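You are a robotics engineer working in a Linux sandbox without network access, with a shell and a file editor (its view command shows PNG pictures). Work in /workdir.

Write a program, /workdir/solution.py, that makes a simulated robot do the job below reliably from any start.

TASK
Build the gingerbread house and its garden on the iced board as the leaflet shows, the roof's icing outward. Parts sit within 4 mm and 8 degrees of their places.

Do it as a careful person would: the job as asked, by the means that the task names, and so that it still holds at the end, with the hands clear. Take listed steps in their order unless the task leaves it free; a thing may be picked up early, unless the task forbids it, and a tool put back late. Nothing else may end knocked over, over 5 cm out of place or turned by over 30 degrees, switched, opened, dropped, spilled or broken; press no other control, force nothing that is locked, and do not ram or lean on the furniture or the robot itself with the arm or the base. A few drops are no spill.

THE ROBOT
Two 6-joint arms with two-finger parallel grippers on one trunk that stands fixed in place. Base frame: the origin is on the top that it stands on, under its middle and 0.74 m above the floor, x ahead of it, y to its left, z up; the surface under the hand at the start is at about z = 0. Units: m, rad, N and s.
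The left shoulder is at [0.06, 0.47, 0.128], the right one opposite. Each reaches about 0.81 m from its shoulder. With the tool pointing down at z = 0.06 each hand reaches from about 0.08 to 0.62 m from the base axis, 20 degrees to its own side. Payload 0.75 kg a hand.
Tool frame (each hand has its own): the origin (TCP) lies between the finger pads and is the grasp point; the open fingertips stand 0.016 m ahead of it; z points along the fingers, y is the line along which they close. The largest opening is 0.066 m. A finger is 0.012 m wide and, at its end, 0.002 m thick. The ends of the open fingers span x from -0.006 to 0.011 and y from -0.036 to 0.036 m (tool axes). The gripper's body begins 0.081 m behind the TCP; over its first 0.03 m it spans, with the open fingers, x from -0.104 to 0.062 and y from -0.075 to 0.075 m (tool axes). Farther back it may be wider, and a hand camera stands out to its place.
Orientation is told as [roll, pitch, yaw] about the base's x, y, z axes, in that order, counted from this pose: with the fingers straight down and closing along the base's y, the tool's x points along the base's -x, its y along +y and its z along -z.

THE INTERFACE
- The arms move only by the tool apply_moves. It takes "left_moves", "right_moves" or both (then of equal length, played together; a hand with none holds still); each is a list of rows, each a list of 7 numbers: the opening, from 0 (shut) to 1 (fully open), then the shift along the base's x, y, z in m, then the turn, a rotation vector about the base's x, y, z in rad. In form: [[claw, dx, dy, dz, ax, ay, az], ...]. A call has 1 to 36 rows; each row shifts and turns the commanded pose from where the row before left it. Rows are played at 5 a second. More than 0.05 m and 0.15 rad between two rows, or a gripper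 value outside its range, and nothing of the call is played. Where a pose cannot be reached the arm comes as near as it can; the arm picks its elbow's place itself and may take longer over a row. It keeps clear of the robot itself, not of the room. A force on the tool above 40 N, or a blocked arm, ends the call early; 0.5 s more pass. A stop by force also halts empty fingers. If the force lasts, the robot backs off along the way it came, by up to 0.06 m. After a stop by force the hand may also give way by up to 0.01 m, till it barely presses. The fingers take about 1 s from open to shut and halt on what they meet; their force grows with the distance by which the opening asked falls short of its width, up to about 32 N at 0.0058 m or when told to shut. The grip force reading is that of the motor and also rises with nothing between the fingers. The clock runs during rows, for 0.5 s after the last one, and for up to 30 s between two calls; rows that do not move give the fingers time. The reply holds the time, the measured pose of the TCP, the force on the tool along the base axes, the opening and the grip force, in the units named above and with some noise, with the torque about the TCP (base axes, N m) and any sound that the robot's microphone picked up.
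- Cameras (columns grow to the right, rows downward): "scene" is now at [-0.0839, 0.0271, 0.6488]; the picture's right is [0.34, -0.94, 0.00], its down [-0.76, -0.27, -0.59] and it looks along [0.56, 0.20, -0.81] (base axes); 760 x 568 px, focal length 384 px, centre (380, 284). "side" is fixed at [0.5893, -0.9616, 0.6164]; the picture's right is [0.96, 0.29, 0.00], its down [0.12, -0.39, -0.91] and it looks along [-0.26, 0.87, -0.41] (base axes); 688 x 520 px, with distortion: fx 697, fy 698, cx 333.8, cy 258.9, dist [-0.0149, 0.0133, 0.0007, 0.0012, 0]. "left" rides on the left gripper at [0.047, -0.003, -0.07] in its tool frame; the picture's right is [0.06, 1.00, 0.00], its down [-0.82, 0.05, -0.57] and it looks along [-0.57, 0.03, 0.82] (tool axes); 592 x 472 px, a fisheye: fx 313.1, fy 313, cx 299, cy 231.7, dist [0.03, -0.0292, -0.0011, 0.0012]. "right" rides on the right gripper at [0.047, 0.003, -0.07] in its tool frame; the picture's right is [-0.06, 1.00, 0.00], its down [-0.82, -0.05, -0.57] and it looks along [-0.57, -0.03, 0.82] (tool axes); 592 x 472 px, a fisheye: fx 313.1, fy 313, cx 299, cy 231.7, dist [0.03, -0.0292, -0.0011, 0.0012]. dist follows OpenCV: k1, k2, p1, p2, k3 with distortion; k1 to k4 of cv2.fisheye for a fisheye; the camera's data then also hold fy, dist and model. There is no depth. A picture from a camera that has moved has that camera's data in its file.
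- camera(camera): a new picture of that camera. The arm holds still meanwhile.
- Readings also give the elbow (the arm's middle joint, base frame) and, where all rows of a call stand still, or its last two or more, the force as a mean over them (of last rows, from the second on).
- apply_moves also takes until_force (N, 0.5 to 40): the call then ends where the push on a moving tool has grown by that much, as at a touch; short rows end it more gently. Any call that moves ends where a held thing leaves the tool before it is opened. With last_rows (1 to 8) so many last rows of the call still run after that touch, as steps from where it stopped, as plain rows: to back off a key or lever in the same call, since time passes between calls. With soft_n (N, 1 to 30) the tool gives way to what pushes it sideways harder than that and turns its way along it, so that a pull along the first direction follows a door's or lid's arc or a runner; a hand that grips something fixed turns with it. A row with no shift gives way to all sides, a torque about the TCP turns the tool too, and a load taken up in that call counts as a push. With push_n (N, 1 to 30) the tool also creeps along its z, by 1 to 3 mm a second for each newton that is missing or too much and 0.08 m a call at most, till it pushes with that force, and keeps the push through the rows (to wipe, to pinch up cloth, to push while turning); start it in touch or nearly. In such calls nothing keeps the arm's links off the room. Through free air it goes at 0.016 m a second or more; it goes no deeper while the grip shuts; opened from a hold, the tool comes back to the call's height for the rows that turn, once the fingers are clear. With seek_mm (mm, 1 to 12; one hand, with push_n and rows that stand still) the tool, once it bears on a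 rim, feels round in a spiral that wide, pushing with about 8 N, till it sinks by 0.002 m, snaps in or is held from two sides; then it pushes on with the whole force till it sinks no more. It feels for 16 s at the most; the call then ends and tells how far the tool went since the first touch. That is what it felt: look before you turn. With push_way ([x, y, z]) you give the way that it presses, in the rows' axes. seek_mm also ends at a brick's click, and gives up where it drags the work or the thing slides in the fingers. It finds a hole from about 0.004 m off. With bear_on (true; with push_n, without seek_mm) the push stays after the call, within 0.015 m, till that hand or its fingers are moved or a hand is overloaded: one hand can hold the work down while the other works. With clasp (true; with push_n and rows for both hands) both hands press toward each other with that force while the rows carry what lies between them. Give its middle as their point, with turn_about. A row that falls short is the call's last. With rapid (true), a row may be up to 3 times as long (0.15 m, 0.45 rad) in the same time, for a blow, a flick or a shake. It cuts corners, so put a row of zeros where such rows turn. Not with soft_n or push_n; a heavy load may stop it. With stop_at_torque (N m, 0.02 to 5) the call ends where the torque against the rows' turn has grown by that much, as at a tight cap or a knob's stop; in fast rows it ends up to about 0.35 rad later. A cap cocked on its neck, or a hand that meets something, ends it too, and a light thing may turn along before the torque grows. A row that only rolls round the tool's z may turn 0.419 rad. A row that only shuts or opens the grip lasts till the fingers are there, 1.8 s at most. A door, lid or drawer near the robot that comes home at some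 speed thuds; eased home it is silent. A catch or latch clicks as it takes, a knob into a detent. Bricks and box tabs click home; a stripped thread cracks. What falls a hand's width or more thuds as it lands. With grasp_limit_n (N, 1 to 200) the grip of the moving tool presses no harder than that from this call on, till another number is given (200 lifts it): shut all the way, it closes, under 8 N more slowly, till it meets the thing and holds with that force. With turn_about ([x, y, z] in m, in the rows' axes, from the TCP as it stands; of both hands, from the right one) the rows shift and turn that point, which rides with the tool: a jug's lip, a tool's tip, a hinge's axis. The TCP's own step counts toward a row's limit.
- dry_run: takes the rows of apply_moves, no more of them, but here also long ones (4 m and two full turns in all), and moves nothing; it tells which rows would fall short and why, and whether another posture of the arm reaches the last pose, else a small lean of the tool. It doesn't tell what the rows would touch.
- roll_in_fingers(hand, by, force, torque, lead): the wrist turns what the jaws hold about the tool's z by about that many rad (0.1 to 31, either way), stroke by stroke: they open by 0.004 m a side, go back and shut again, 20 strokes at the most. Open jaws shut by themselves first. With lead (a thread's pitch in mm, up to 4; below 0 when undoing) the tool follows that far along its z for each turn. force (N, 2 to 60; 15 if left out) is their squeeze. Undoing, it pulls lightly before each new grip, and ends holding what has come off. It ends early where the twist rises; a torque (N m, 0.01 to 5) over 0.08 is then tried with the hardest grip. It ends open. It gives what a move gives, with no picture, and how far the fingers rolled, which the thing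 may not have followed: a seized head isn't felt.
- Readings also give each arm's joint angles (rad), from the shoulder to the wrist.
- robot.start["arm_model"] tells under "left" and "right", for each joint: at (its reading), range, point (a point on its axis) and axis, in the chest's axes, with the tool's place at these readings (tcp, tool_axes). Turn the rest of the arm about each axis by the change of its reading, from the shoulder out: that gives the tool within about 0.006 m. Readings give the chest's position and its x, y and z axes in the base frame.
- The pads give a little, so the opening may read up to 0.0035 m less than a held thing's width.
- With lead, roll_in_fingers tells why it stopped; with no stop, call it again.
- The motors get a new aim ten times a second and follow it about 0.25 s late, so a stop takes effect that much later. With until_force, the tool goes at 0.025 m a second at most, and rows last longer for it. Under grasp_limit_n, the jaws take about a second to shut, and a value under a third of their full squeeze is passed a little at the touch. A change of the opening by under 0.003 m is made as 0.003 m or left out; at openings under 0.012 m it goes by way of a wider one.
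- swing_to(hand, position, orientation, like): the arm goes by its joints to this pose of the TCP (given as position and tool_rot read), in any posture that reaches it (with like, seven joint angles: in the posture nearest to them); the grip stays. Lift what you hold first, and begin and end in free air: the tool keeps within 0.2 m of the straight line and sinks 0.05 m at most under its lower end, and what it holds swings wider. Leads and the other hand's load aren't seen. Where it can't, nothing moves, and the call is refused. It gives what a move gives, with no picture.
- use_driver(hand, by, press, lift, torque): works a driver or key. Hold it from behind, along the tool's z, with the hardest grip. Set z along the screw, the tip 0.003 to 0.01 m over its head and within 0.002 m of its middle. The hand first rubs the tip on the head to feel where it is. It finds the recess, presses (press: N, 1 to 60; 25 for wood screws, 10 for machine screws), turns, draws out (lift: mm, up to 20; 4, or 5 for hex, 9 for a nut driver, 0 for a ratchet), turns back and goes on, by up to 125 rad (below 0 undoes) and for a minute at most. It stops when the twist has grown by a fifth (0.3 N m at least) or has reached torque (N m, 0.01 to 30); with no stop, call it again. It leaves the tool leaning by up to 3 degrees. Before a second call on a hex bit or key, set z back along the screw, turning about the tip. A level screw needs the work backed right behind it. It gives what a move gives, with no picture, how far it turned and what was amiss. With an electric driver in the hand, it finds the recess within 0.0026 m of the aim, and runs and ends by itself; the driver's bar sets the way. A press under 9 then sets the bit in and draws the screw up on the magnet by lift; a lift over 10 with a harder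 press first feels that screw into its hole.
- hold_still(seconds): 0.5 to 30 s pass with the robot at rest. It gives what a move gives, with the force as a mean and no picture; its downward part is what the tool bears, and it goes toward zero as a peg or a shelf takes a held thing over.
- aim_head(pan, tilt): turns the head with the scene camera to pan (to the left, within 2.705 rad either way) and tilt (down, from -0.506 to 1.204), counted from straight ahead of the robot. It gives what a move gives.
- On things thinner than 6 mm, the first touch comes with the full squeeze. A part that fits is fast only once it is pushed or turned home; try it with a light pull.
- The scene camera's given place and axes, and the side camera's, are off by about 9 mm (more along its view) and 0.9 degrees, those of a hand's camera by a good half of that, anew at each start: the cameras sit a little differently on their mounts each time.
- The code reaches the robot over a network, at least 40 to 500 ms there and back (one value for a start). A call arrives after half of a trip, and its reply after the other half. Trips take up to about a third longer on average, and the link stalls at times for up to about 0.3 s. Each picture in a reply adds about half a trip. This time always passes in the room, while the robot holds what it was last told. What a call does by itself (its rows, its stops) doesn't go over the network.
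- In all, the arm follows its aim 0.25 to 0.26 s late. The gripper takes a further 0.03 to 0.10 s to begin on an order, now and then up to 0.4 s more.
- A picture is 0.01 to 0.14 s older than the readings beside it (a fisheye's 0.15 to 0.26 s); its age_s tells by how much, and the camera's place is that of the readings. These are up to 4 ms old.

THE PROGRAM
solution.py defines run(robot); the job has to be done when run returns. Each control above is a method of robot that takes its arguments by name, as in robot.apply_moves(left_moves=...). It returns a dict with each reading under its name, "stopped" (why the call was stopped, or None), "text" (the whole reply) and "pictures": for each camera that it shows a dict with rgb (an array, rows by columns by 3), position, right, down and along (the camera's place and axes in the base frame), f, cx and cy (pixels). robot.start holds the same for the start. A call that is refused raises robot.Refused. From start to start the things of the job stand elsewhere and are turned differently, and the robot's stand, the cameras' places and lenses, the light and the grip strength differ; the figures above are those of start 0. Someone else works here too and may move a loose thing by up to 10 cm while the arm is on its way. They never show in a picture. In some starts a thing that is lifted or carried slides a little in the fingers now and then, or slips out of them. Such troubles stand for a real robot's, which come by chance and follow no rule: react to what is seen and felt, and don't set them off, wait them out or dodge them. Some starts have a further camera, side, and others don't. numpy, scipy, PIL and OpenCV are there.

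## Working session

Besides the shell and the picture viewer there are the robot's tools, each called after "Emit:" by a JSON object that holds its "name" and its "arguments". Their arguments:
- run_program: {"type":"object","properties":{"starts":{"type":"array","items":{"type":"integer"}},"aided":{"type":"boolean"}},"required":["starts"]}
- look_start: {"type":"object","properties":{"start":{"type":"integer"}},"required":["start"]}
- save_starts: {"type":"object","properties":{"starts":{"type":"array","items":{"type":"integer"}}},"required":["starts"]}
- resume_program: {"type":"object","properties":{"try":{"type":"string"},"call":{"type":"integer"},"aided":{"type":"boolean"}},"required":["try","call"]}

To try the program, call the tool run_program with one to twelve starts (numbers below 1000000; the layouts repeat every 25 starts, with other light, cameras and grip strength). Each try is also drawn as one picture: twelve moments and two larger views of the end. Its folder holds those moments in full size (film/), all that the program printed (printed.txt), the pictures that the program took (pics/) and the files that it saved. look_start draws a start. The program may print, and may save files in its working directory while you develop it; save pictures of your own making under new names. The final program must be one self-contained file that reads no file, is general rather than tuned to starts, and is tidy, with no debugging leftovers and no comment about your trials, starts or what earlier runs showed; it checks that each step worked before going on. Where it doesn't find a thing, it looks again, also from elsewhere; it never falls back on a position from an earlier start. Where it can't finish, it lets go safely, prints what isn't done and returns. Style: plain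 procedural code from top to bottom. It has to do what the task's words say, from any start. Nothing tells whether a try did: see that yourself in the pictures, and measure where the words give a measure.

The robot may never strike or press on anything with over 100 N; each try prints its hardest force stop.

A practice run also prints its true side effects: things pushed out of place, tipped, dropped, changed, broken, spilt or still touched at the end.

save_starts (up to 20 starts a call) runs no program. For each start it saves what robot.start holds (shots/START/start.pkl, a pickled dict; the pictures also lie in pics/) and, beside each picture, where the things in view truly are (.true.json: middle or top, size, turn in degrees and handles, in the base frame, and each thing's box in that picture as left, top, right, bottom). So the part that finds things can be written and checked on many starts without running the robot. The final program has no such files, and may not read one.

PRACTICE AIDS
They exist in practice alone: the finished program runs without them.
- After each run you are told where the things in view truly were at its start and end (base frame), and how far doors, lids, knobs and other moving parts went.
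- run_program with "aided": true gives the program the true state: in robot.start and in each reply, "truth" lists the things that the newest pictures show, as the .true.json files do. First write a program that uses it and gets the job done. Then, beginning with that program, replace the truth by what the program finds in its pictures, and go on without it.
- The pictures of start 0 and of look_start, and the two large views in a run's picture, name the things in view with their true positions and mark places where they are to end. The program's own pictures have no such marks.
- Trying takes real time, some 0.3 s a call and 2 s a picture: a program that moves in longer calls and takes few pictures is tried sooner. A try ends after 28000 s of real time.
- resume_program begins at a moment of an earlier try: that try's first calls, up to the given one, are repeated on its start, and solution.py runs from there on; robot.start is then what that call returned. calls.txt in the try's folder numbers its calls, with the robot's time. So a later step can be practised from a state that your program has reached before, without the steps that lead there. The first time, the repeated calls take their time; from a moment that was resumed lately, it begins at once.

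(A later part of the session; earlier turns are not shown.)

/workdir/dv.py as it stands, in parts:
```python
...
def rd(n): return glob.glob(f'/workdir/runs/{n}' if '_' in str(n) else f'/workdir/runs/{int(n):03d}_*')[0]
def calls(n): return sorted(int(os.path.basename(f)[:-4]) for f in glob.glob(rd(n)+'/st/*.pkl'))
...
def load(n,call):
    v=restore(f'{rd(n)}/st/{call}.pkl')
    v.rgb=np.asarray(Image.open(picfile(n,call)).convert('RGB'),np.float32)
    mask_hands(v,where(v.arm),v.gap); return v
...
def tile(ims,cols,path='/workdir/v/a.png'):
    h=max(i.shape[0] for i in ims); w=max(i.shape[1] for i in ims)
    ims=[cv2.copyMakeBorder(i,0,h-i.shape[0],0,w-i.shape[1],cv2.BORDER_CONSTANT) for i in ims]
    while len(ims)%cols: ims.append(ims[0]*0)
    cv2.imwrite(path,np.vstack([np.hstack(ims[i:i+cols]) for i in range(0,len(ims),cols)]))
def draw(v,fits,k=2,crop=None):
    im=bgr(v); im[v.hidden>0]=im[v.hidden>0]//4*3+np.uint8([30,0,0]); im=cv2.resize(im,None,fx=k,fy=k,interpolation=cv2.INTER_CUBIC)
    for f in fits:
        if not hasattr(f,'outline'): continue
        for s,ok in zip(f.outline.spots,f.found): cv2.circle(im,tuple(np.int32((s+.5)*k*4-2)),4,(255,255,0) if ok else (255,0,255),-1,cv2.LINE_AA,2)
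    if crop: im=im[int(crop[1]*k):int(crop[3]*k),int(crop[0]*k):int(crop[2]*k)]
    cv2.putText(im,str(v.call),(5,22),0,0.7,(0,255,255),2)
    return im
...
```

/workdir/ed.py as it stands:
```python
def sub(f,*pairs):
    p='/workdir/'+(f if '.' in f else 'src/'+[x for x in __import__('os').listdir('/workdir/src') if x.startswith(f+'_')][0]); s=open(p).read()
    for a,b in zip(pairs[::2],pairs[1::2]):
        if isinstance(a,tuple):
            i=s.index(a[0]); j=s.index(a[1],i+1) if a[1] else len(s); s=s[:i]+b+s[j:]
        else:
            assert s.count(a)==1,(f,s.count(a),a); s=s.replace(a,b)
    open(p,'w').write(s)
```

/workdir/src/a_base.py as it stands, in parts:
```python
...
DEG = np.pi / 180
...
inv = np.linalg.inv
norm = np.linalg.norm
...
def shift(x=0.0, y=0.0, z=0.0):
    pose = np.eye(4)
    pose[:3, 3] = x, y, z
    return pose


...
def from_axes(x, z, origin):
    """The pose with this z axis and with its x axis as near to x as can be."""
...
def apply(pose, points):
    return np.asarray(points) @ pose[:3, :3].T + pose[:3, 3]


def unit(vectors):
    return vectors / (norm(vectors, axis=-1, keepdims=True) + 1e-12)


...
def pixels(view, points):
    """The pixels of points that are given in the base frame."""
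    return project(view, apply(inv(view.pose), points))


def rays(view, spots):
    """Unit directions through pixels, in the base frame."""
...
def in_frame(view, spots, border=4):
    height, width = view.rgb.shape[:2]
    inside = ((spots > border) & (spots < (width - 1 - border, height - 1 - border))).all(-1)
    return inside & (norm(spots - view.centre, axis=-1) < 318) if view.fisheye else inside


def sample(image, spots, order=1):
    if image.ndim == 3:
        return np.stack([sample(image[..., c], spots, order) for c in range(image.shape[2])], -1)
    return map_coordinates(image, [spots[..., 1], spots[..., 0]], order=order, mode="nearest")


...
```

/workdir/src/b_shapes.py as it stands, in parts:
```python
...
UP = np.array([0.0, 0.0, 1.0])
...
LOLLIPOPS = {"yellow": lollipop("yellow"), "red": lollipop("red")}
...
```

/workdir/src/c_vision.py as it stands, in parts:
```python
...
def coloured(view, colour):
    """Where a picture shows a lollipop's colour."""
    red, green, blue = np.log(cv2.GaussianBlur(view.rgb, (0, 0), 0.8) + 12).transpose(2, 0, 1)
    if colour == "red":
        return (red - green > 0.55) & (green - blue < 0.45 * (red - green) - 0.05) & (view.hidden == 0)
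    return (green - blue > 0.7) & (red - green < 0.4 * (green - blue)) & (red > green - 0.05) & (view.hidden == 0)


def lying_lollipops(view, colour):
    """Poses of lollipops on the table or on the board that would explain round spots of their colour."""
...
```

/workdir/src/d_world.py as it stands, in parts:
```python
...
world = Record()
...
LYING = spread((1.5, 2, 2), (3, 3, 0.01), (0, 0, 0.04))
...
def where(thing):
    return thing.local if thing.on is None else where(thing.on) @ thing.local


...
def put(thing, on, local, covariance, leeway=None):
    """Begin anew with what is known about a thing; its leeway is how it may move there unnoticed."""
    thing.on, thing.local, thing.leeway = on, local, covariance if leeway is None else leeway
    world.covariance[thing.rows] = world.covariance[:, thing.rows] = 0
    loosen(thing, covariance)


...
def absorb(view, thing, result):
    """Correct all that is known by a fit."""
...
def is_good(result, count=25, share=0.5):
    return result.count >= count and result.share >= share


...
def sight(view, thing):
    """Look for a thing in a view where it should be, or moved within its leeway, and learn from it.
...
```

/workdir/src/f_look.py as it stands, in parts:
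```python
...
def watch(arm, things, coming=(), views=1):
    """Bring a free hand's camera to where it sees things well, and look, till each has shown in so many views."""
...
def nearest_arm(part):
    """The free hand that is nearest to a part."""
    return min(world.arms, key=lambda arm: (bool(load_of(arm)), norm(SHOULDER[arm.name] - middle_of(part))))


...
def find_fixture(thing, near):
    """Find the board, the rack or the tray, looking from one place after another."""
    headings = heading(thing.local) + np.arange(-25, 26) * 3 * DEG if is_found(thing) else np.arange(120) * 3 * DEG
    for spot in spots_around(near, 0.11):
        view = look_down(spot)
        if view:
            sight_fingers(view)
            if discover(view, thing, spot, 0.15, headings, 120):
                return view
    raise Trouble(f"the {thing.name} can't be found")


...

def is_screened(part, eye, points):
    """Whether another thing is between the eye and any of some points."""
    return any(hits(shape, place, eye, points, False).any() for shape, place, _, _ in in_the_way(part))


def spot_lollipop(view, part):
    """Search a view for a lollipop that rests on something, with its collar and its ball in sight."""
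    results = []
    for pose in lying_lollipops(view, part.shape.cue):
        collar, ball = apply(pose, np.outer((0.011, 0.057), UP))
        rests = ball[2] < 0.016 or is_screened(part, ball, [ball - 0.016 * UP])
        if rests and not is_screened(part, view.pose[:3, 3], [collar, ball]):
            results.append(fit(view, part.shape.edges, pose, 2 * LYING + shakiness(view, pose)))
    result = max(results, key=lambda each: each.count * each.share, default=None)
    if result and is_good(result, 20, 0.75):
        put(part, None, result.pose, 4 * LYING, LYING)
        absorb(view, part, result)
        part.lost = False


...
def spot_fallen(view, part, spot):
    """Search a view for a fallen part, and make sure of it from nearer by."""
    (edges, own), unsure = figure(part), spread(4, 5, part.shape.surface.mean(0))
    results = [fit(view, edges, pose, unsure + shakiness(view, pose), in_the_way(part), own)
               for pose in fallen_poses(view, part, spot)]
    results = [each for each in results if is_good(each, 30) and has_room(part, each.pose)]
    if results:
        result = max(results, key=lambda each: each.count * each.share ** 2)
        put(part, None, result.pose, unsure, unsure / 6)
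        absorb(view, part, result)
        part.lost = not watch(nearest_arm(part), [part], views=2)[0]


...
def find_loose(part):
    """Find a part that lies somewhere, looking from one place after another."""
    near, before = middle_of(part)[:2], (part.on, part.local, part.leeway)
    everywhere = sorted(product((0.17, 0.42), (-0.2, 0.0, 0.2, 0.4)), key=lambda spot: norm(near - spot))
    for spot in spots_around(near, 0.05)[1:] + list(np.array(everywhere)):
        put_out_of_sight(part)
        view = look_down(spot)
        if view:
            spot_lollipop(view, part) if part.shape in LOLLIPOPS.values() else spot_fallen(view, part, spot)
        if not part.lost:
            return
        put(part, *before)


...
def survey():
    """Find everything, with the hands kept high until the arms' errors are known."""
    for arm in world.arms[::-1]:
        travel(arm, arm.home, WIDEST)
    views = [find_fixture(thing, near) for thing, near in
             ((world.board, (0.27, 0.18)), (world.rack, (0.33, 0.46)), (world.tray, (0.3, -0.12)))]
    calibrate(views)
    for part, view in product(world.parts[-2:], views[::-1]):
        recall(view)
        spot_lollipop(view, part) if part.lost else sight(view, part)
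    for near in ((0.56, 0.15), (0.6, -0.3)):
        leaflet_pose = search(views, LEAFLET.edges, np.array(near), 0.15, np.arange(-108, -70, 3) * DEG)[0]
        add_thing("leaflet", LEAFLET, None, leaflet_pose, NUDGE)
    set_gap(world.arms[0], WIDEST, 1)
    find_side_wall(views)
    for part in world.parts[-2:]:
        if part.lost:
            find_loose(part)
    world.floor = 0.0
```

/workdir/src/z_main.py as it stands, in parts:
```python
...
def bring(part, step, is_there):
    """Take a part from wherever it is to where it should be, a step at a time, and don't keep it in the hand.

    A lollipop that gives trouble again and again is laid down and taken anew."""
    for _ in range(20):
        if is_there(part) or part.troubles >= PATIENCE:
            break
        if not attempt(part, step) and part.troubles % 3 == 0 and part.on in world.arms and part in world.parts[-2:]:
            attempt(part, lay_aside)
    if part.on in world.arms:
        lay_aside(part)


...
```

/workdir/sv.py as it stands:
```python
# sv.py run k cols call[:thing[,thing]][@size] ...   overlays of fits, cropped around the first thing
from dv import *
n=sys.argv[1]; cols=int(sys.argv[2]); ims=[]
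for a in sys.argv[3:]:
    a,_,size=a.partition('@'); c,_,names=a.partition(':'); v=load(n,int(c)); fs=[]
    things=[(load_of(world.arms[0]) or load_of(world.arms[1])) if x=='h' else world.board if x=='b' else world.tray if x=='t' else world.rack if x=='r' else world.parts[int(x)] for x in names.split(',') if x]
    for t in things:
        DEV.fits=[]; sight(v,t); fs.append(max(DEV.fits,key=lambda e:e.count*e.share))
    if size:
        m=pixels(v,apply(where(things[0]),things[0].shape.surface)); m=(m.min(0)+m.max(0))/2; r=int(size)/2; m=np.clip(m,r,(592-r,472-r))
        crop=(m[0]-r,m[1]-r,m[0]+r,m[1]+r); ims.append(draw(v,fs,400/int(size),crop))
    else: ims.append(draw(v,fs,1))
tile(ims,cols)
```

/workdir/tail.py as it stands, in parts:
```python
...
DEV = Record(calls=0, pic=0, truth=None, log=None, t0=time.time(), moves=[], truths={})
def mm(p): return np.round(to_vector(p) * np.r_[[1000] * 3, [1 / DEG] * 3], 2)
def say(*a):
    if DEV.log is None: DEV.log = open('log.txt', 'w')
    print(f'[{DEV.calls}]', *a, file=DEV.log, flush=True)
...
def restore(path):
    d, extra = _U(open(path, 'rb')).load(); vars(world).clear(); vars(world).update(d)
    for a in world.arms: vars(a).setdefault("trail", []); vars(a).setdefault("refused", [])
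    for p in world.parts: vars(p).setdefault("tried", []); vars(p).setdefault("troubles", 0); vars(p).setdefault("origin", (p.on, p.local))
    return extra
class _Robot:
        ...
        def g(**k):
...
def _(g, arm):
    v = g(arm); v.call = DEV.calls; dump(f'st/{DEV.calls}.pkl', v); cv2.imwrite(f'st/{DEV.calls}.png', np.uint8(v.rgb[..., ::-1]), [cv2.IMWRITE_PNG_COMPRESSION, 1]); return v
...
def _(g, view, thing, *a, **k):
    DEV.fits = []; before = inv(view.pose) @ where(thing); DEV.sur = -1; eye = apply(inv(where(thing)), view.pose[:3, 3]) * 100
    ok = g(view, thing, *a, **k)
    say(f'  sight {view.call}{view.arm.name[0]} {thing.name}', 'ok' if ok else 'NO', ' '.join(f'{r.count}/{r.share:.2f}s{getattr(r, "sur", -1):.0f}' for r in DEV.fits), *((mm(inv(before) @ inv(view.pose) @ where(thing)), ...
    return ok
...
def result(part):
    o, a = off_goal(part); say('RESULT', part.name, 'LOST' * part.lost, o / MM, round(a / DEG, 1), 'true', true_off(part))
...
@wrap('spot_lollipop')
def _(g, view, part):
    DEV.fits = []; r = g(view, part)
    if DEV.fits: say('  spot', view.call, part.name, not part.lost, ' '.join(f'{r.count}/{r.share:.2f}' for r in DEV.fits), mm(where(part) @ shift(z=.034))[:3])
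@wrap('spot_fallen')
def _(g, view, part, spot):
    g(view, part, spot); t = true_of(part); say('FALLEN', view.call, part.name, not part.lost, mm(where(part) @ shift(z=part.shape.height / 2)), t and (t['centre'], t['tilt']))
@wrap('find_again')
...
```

View /workdir/v/a.png

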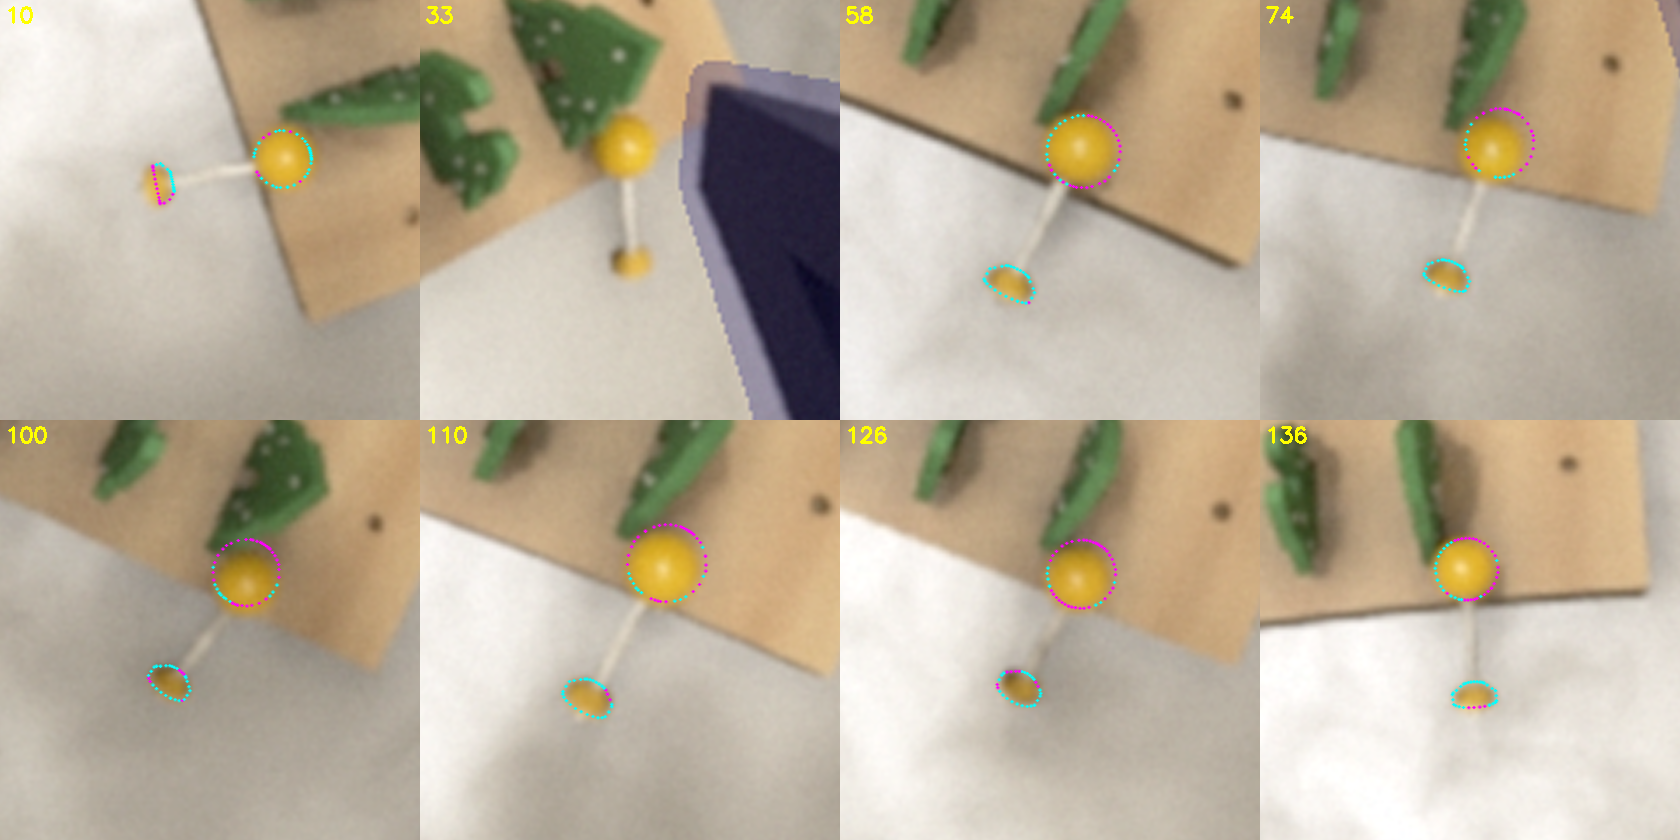

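```bash
cd /workdir && python3 - <<'EOF'
from ed import sub
sub('c',('def lying_lollipops(',None),'''def lying_lollipops(view, colour):
    """Poses of lollipops that would explain round spots of their colour: flat, or with either end on something."""
    mask, angles, poses = coloured(view, colour), np.arange(90) * 4 * DEG, []
    count, labels, stats, centres = cv2.connectedComponentsWithStats(np.uint8(mask))
    for k, (level, rise) in product(range(1, count), ((0.011, 0.09), (0.028, 0.09), (0.03, 0.55), (0.011, -0.35))):
        ray, (_, _, width, height, area) = rays(view, centres[k]), stats[k]
        if area < 25 or ray[2] > -0.3 or not 0.65 < width / height < 1.55 or area < 0.55 * width * height:
            continue
        distance = (level - view.pose[2, 3]) / ray[2]
        if not 0.0087 < np.sqrt(area / np.pi) * distance / view.focal[0] < 0.014:
            continue
        ball, ways = view.pose[:3, 3] + ray * distance, unit(np.c_[np.cos(angles), np.sin(angles), rise + 0 * angles])
        collars = sample(cv2.GaussianBlur(np.float32(mask & (labels != k)), (0, 0), width / 6),
                         pixels(view, ball - 0.0455 * ways))
        peaks = (collars > np.maximum(np.roll(collars, 1), 0.15)) & (collars >= np.roll(collars, -1))
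        poses += [from_axes(UP, way, ball - 0.057 * way) for way in ways[peaks]]
    return poses
''')
sub('f','''        rests = ball[2] < 0.016 or is_screened(part, ball, [ball - 0.016 * UP])
''','''        rests = all(end[2] < 0.016 or is_screened(part, end, [end - 0.016 * UP]) for end in (collar, ball))
''')
EOF
cat > t7.py <<'EOF'
from dv import *
ims=[]
P=np.array([0.386,-0.199,0.02])
for c in (10,33,58,74,100,110,126,136):
    v=load('029_start5859',c); part=world.parts[13]; DEV.fits=[]
    spot_lollipop(v,part); m=pixels(v,P); m=np.clip(m,60,(532,412))
    F=sorted(DEV.fits,key=lambda e:-e.count*e.share)[:1]
    if F: say(c, mm(F[0].pose@shift(z=.034))[:3], np.arccos(F[0].pose[2,2])/DEG, F[0].swell)
    ims.append(draw(v,F,3.5,(m[0]-60,m[1]-60,m[0]+60,m[1]+60)))
tile(ims,4)
EOF
python3 t7.py; cat tl2.py
```

```text
[0]   spot 10 yellow lollipop False 46/0.69 [ 300.    0. -966.]
[0] 10 [ 380.1 -186.2  -13.5] 86.64691189617193 -0.13596123415753275
[0]   spot 33 yellow lollipop False 45/0.64 [ 300.    0. -966.]
[0] 33 [ 385.8 -196.1   19.2] 62.14884708261979 0.1335369193679294
[0]   spot 58 yellow lollipop False 46/0.62 [ 300.    0. -966.]
[0] 58 [ 383.6 -201.4   17.5] 57.9977395159373 0.12051231330287918
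[0]   spot 74 yellow lollipop False 51/0.71 [ 300.    0. -966.]
[0] 74 [ 384.9 -200.6   16.9] 56.33858546845242 -0.014091633428186508
[0]   spot 100 yellow lollipop False 44/0.61 [ 300.    0. -966.]
[0] 100 [ 384.4 -199.8   18.8] 61.74476783628253 0.05687794221791159
[0]   spot 110 yellow lollipop False 47/0.65 [ 300.    0. -966.]
[0] 110 [ 383.2 -200.3   18.3] 60.77000916809432 0.09129796953747837
[0]   spot 126 yellow lollipop False 43/0.61 [ 300.    0. -966.]
[0] 126 [ 386.4 -200.5   18.6] 59.44120514722497 0.030649881340874287
[0]   spot 136 yellow lollipop False 52/0.70 [ 300.    0. -966.]
[0] 136 [ 383.7 -199.6   17.9] 59.06849109258024 0.06788764509154716
# lollipop spotting on survey views: every view, every colour
from dv import *
import re
T=pickle.load(open('truth.pkl','rb'))
for r in sys.argv[1:]:
    log=open(rd(r)+'/log.txt').read()
    last=int(re.search(r'\[(\d+)\]   spot',log).group(1))
    n=int(r.split('start')[1])%25
    vs=survey_views(r,last); DEV.log=open('/dev/null','w'); out=[]
    truth=[x for x in T[n] if x['name']=='lollipop']
    for part in world.parts[-2:]:
        s=''
        for v in vs[::-1]:
            recall(v); put(part,None,shift(.3,0,-1),LYING); cov=world.covariance.copy(); keep=[(t,None if t.local is None else t.local.copy()) for t in world.things]; offs=[a.offsets.copy() for a in world.arms]
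            DEV.fits=[]
            if spot_lollipop(v,part):
                m=apply(where(part),(0,0,.034)); d=min(norm(m[:2]-x['centre'][:2]) for x in truth)
                f=max(DEV.fits,key=lambda e:e.count*e.share)
                s+=f' {"" if d<.012 else "BAD%d:"%(d*1000)}{f.share*100:.0f}'
            else: s+=' -'
            for t,l in keep: t.local=l
            for a,o in zip(world.arms,offs): a.offsets=o; pose_arm(a)
            world.covariance=cov
        out.append(s)
    print(r,' |'.join(out),flush=True)
```

View /workdir/v/a.png

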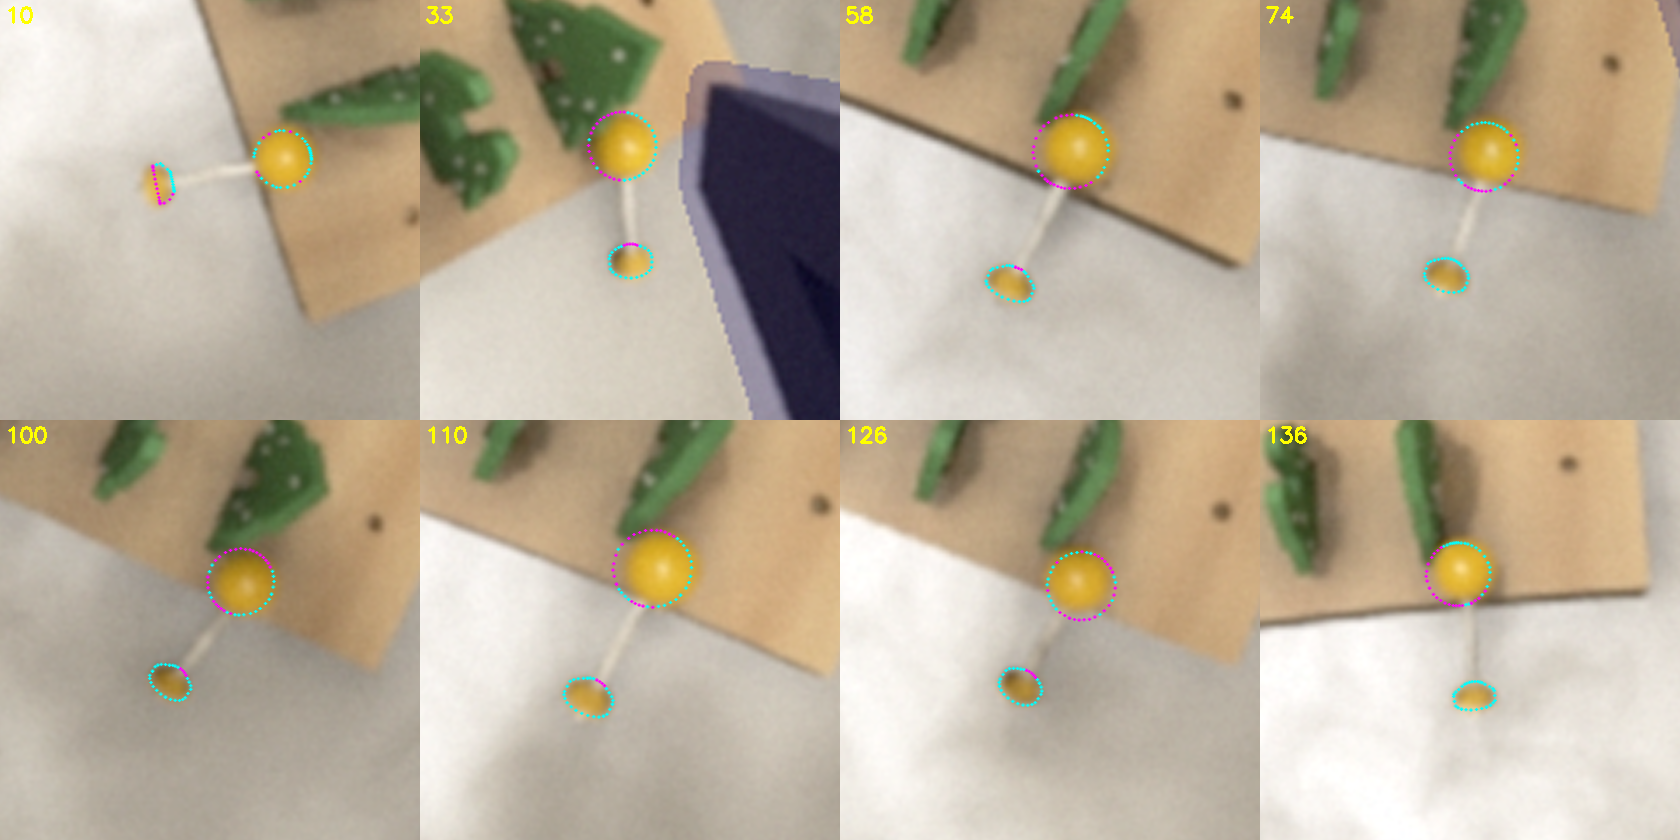

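```bash
cd /workdir && cat > t8.py <<'EOF'
from dv import *
n='029_start5859'
v=load(n,74); part=world.parts[13]; DEV.fits=[]; spot_lollipop(v,part); P=max(DEV.fits,key=lambda e:e.count*e.share).pose; L=inv(where(world.tray))@P
ims=[]
for c in calls(n):
    if c<150: continue
    v=restore(f'{rd(n)}/st/{c}.pkl'); Q=where(world.tray)@L; m=apply(Q,(0,0,.04)); d=norm(m-v.pose[:3,3])
    if d>.3: continue
    v=load(n,c); px=pixels(v,m)
    if not in_frame(v,px,20) or sample(v.hidden,px[None],0)[0]: continue
    part=world.parts[13]; put(part,None,Q,LYING); part.lost=False; DEV.fits=[]
    sight(v,part); F=sorted(DEV.fits,key=lambda e:-e.count*e.share)[:1]; r=int(np.clip(14/d,50,120)); px=np.clip(px,r,(592-r,472-r))
    ims.append(cv2.resize(draw(v,F,150/r,(px[0]-r,px[1]-r,px[0]+r,px[1]+r)),(300,300)))
tile(ims[:24],6)
EOF
python3 t8.py | cut -c1-150; grep "yellow" runs/016_start34/log.txt | head -12 | cut -c1-150
```

```text
[0]   spot 74 yellow lollipop False 51/0.71 [ 300.    0. -966.]
[0]   sight 531r yellow lollipop ok 48/0.91s8 [ 3.9 -0.6  1.9 -3.4 -6.1 -0.1] eye12,-9,20
[0]   sight 534r yellow lollipop ok 45/0.83s12 [ 4.   3.   1.9 -3.3 -5.7 -0.1] eye10,-5,16
[0]   sight 538r yellow lollipop ok 42/0.88s7 [ 3.9  0.3  1.9 -3.5 -5.5 -0. ] eye7,-5,12
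[0]   sight 609r yellow lollipop ok 40/0.77s12 40/0.77s11 40/0.77s11 36/0.73s13 [ 4.2 -1.6  0.6 -5.2 -6.6 -0.1] eye11,-8,16
[0]   sight 612r yellow lollipop ok 46/0.70s10 46/0.70s10 46/0.70s10 46/0.70s10 [ 4.1  2.2  1.7 -3.5 -5.9 -0.1] eye11,0,17
[0]   sight 619r yellow lollipop ok 60/0.91s9 [ 4.1  0.1  1.3 -3.8 -6.5 -0. ] eye9,0,15
[0]   sight 622r yellow lollipop ok 43/0.75s9 43/0.75s9 43/0.75s9 42/0.74s9 [ 4.8  0.3  2.4 -3.5 -5.7 -0.1] eye13,-7,20
[0]   sight 625r yellow lollipop ok 58/0.88s9 [ 4.   0.8  1.1 -3.8 -6.4 -0.1] eye11,0,17
[0]   sight 630r yellow lollipop ok 60/0.91s8 [ 4.1  0.1  1.5 -3.8 -6.1 -0. ] eye9,0,15
[0]   sight 700r yellow lollipop ok 61/0.95s10 [ 4.9 -0.5  0.9 -5.5 -5.9 -0.1] eye10,-4,18
[0]   sight 703r yellow lollipop ok 62/0.94s14 [ 5.   1.1  2.2 -5.7 -5.6 -0.1] eye7,-9,19
[0]   sight 707r yellow lollipop ok 58/0.88s13 [ 5.3 -1.1  1.2 -6.5 -5.8 -0. ] eye5,-9,15
[42]   spot 38 yellow lollipop True 48/0.68 [ 389.3 -195.8    8.5]
[42]   sight 36r yellow lollipop NO 0/0.00s-1 0/0.00s-1 0/0.00s-1 0/0.00s-1
[42]   sight 33r yellow lollipop ok 49/0.89s17 [-2.   3.4 -4.9  1.1  4.2 -0.2]
[42]   sight 31r yellow lollipop ok 15/0.75s-1 15/0.71s-1 24/0.86s50 13/0.65s-1 [ 2.3  0.9 -4.7  2.   5.5 -0.1]
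[42]   sight 28r yellow lollipop ok 43/0.81s11 43/0.81s15 43/0.81s15 43/0.80s21 [ 3.7 -1.2  8.9  0.8  0.4 -0.2]
[42]   sight 25l yellow lollipop NO 0/0.00s-1 0/0.00s-1 0/0.00s-1 0/0.00s-1
[42]   sight 22l yellow lollipop NO 0/0.00s-1 0/0.00s-1 0/0.00s-1 0/0.00s-1
[42]   sight 20l yellow lollipop NO 0/0.00s-1 0/0.00s-1 0/0.00s-1 0/0.00s-1
[42]   sight 18l yellow lollipop NO 0/0.00s-1 0/0.00s-1 0/0.00s-1 0/0.00s-1
[42]   sight 15l yellow lollipop NO 0/0.00s-1 0/0.00s-1 0/0.00s-1 0/0.00s-1
[42]   sight 13l yellow lollipop ok 34/0.92s1 [ 2.  -1.3 -0.9 -0.3 -0.3 -0.1]
[42]   sight 10r yellow lollipop ok 57/0.79s5 57/0.79s6 56/0.78s6 55/0.77s6 [ 0.8 -0.6 -3.8  0.1 -0.5  0.1]
```

View /workdir/v/a.png

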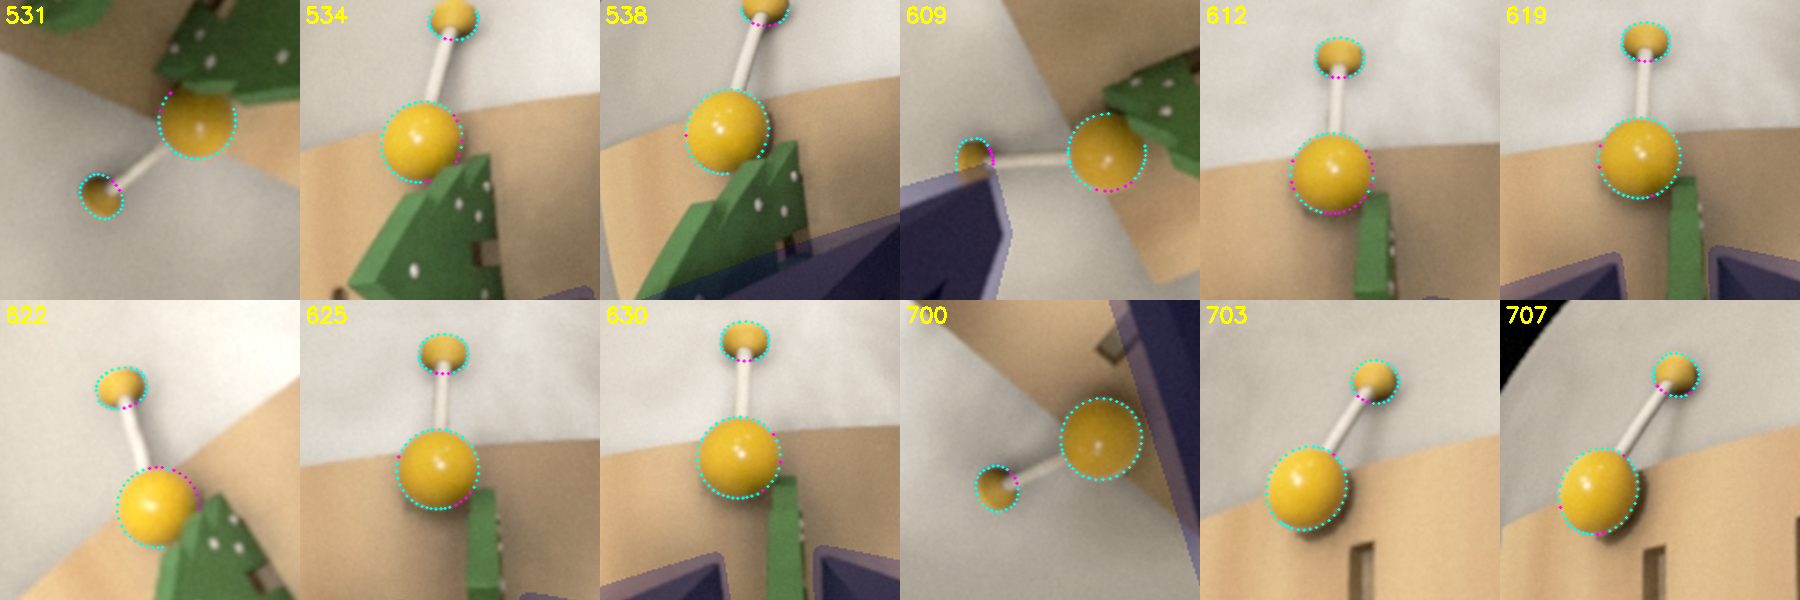

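```bash
cd /workdir && python3 - <<'EOF'
from ed import sub
sub('f','def spot_lollipop(view, part):','def spot_lollipop(view, part, share):',
'''    if result and is_good(result, 20, 0.75):
        put(part, None, result.pose, 4 * LYING, LYING)
        absorb(view, part, result)
        part.lost = False
''','''    if not (result and is_good(result, 20, share)):
        return False
    put(part, None, result.pose, 4 * LYING, LYING)
    absorb(view, part, result)
    return True
''',
'"""Search a view for a fallen part, and make sure of it from nearer by."""','"""Search a view for a part that has fallen near a spot."""',
'''        part.lost = not watch(nearest_arm(part), [part], views=2)[0]
''','''    return bool(results)
''',
'"""Find a part that lies somewhere, looking from one place after another."""','"""Find a part that lies somewhere, looking from one place after another, and make sure of it from nearer by."""',
'''        if view:
            spot_lollipop(view, part) if part.shape in LOLLIPOPS.values() else spot_fallen(view, part, spot)
''','''        if view and (spot_lollipop(view, part, 0.5) if is_lollipop(part) else spot_fallen(view, part, spot)):
            part.lost = not watch(nearest_arm(part), [part], views=2)[0]
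''',
'''        spot_lollipop(view, part) if part.lost else sight(view, part)
''','''        if part.lost:
            part.lost = not spot_lollipop(view, part, 0.75)
        else:
            sight(view, part)
''','def is_screened(','''def is_lollipop(part):
    return part.shape in LOLLIPOPS.values()


def is_screened(''')
sub('z','and part in world.parts[-2:]:','and is_lollipop(part):')
sub('tail.py',"""def _(g, view, part):
    DEV.fits = []; r = g(view, part)
    if DEV.fits: say('  spot', view.call, part.name, not part.lost, ' '.join(f'{r.count}/{r.share:.2f}' for r in DEV.fits), mm(where(part) @ shift(z=.034))[:3])
""","""def _(g, view, part, share):
    DEV.fits = []; r = g(view, part, share)
    if DEV.fits: say('  spot', view.call, part.name, r, ' '.join(f'{r.count}/{r.share:.2f}' for r in DEV.fits), mm(where(part) @ shift(z=.034))[:3])
    return r
""","g(view, part, spot); t =","r = g(view, part, spot); t =","say('FALLEN', view.call, part.name, not part.lost, mm(where(part) @ shift(z=part.shape.height / 2)), t and (t['centre'], t['tilt']))","say('FALLEN', view.call, part.name, r, mm(where(part) @ shift(z=part.shape.height / 2)), t and (t['centre'], t['tilt'])); return r")
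EOF
grep -E "FALLEN|CK|PRINT|RESULT" runs/029_start5478/log.txt | sed -n '/take lower/,/take fence/p' | cut -c1-150; python3 sv.py 029_start5478 4 405:10@200 407:10@200 409:10@200 412:10@200 461:11@160 465:11@160 467:11@200 469:11@200 | cut -c1-100
```

```text
[291] === CK 291 take lower tree half left grip [  -0.     0.    27.9   -0.  -150.    -0. ] cost 0.9 t 778
[302] === CK 302 set_down lower tree half left q [-0.3  0.1  2.2 -0.7  0.8 -1.4] t 798
[328] RESULT lower tree half  [-0.7 -0.5  0.4] 0.4 true 
[328] === CK 328 take lower tree half right grip [ -1.    0.   31.8 178.5   0.   23.5] cost 0.8 t 861
[341] === CK 341 set_down lower tree half right q [1.  0.8 0.9 0.2 1.2 2.5] t 886
[365] RESULT lower tree half  [-0.4  0.   0.1] 0.7 true 
[365] === CK 365 take pointed tree half left grip [  0.    0.   64.  173.9   0.   46.6] cost 1.1 t 943
[376] === CK 376 set_down pointed tree half left q [-0.5  0.4  1.6 -0.2  1.6 -0.4] t 966
[401] RESULT pointed tree half  [ 0.3 -0.3  0.8] 1.2 true 
[401] === CK 401 take pointed tree half right grip [  0.   0.  64.   0. 140.   0.] cost 0.9 t 1026
[409] PRINT pointed tree half: it isn't where it was
[409] === CK 409 find_again pointed tree half on tray t 1050
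[422] FALLEN 418 pointed tree half True [ 377.6 -187.4   51.4   13.1  -12.6  -86.8] None
[422] === CK 422 take pointed tree half right grip [  0.    0.   64.  169.1   0.   61.6] cost 0.9 t 1094
[432] === CK 432 set_down pointed tree half right q [ 1.3  0.8  1.  -0.7  1.2 -1.7] t 1112
[456] RESULT pointed tree half  [-0.  -0.8 -0.7] 0.6 true 
[456] === CK 456 take gingerbread man left grip [  2.    0.   45.4   0.  150.    0. ] cost 0.6 t 1162
[465] PRINT gingerbread man: it isn't where it was
[465] === CK 465 find_again gingerbread man on tray t 1182
[480] FALLEN 475 gingerbread man True [ 284.4 -106.2   46.4   13.2  -13.2  -86.4] None
[480] === CK 480 take gingerbread man left grip [  1.5   0.   56.1   0.  165.    0. ] cost 0.6 t 1220
[491] === CK 491 set_down gingerbread man left q [-0.8 -0.1  2.3 -0.3  0.8  0.9] t 1238
[535] RESULT gingerbread man  [1.  0.  0.3] 0.5 true 
[535] === CK 535 take fence right grip [ -5.6   0.   31.7 173.9   0.   46.6] cost 0.8 t 1339
[0]   sight 405r pointed tree half NO 13/0.18s-1 13/0.18s-1 13/0.18s-1 13/0.18s-1 eye-1,-5,22
[0]   sight 407r pointed tree half NO 17/0.21s-1 17/0.21s-1 17/0.21s-1 18/0.22s-1 eye3,-10,28
[0]   sight 409r pointed tree half NO 22/0.23s-1 20/0.21s-1 22/0.23s-1 20/0.21s-1 eye4,-11,19
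[0]   sight 412r pointed tree half NO 8/0.12s-1 9/0.12s-1 7/0.11s-1 9/0.13s-1 eye4,-3,19
[0]   sight 461l gingerbread man NO 17/0.30s-1 18/0.32s-1 18/0.32s-1 18/0.32s-1 eye-21,11,34
[0]   sight 465l gingerbread man ok 21/0.23s-1 15/0.21s-1 17/0.24s-1 59/0.83s178 [-0.6 -0.1 -0.4 14.
[0]   sight 467r gingerbread man NO 14/0.22s-1 13/0.21s-1 14/0.23s-1 14/0.23s-1 eye0,6,19
[0]   sight 469r gingerbread man NO 5/0.08s-1 6/0.09s-1 6/0.09s-1 5/0.08s-1 eye0,-9,27
```

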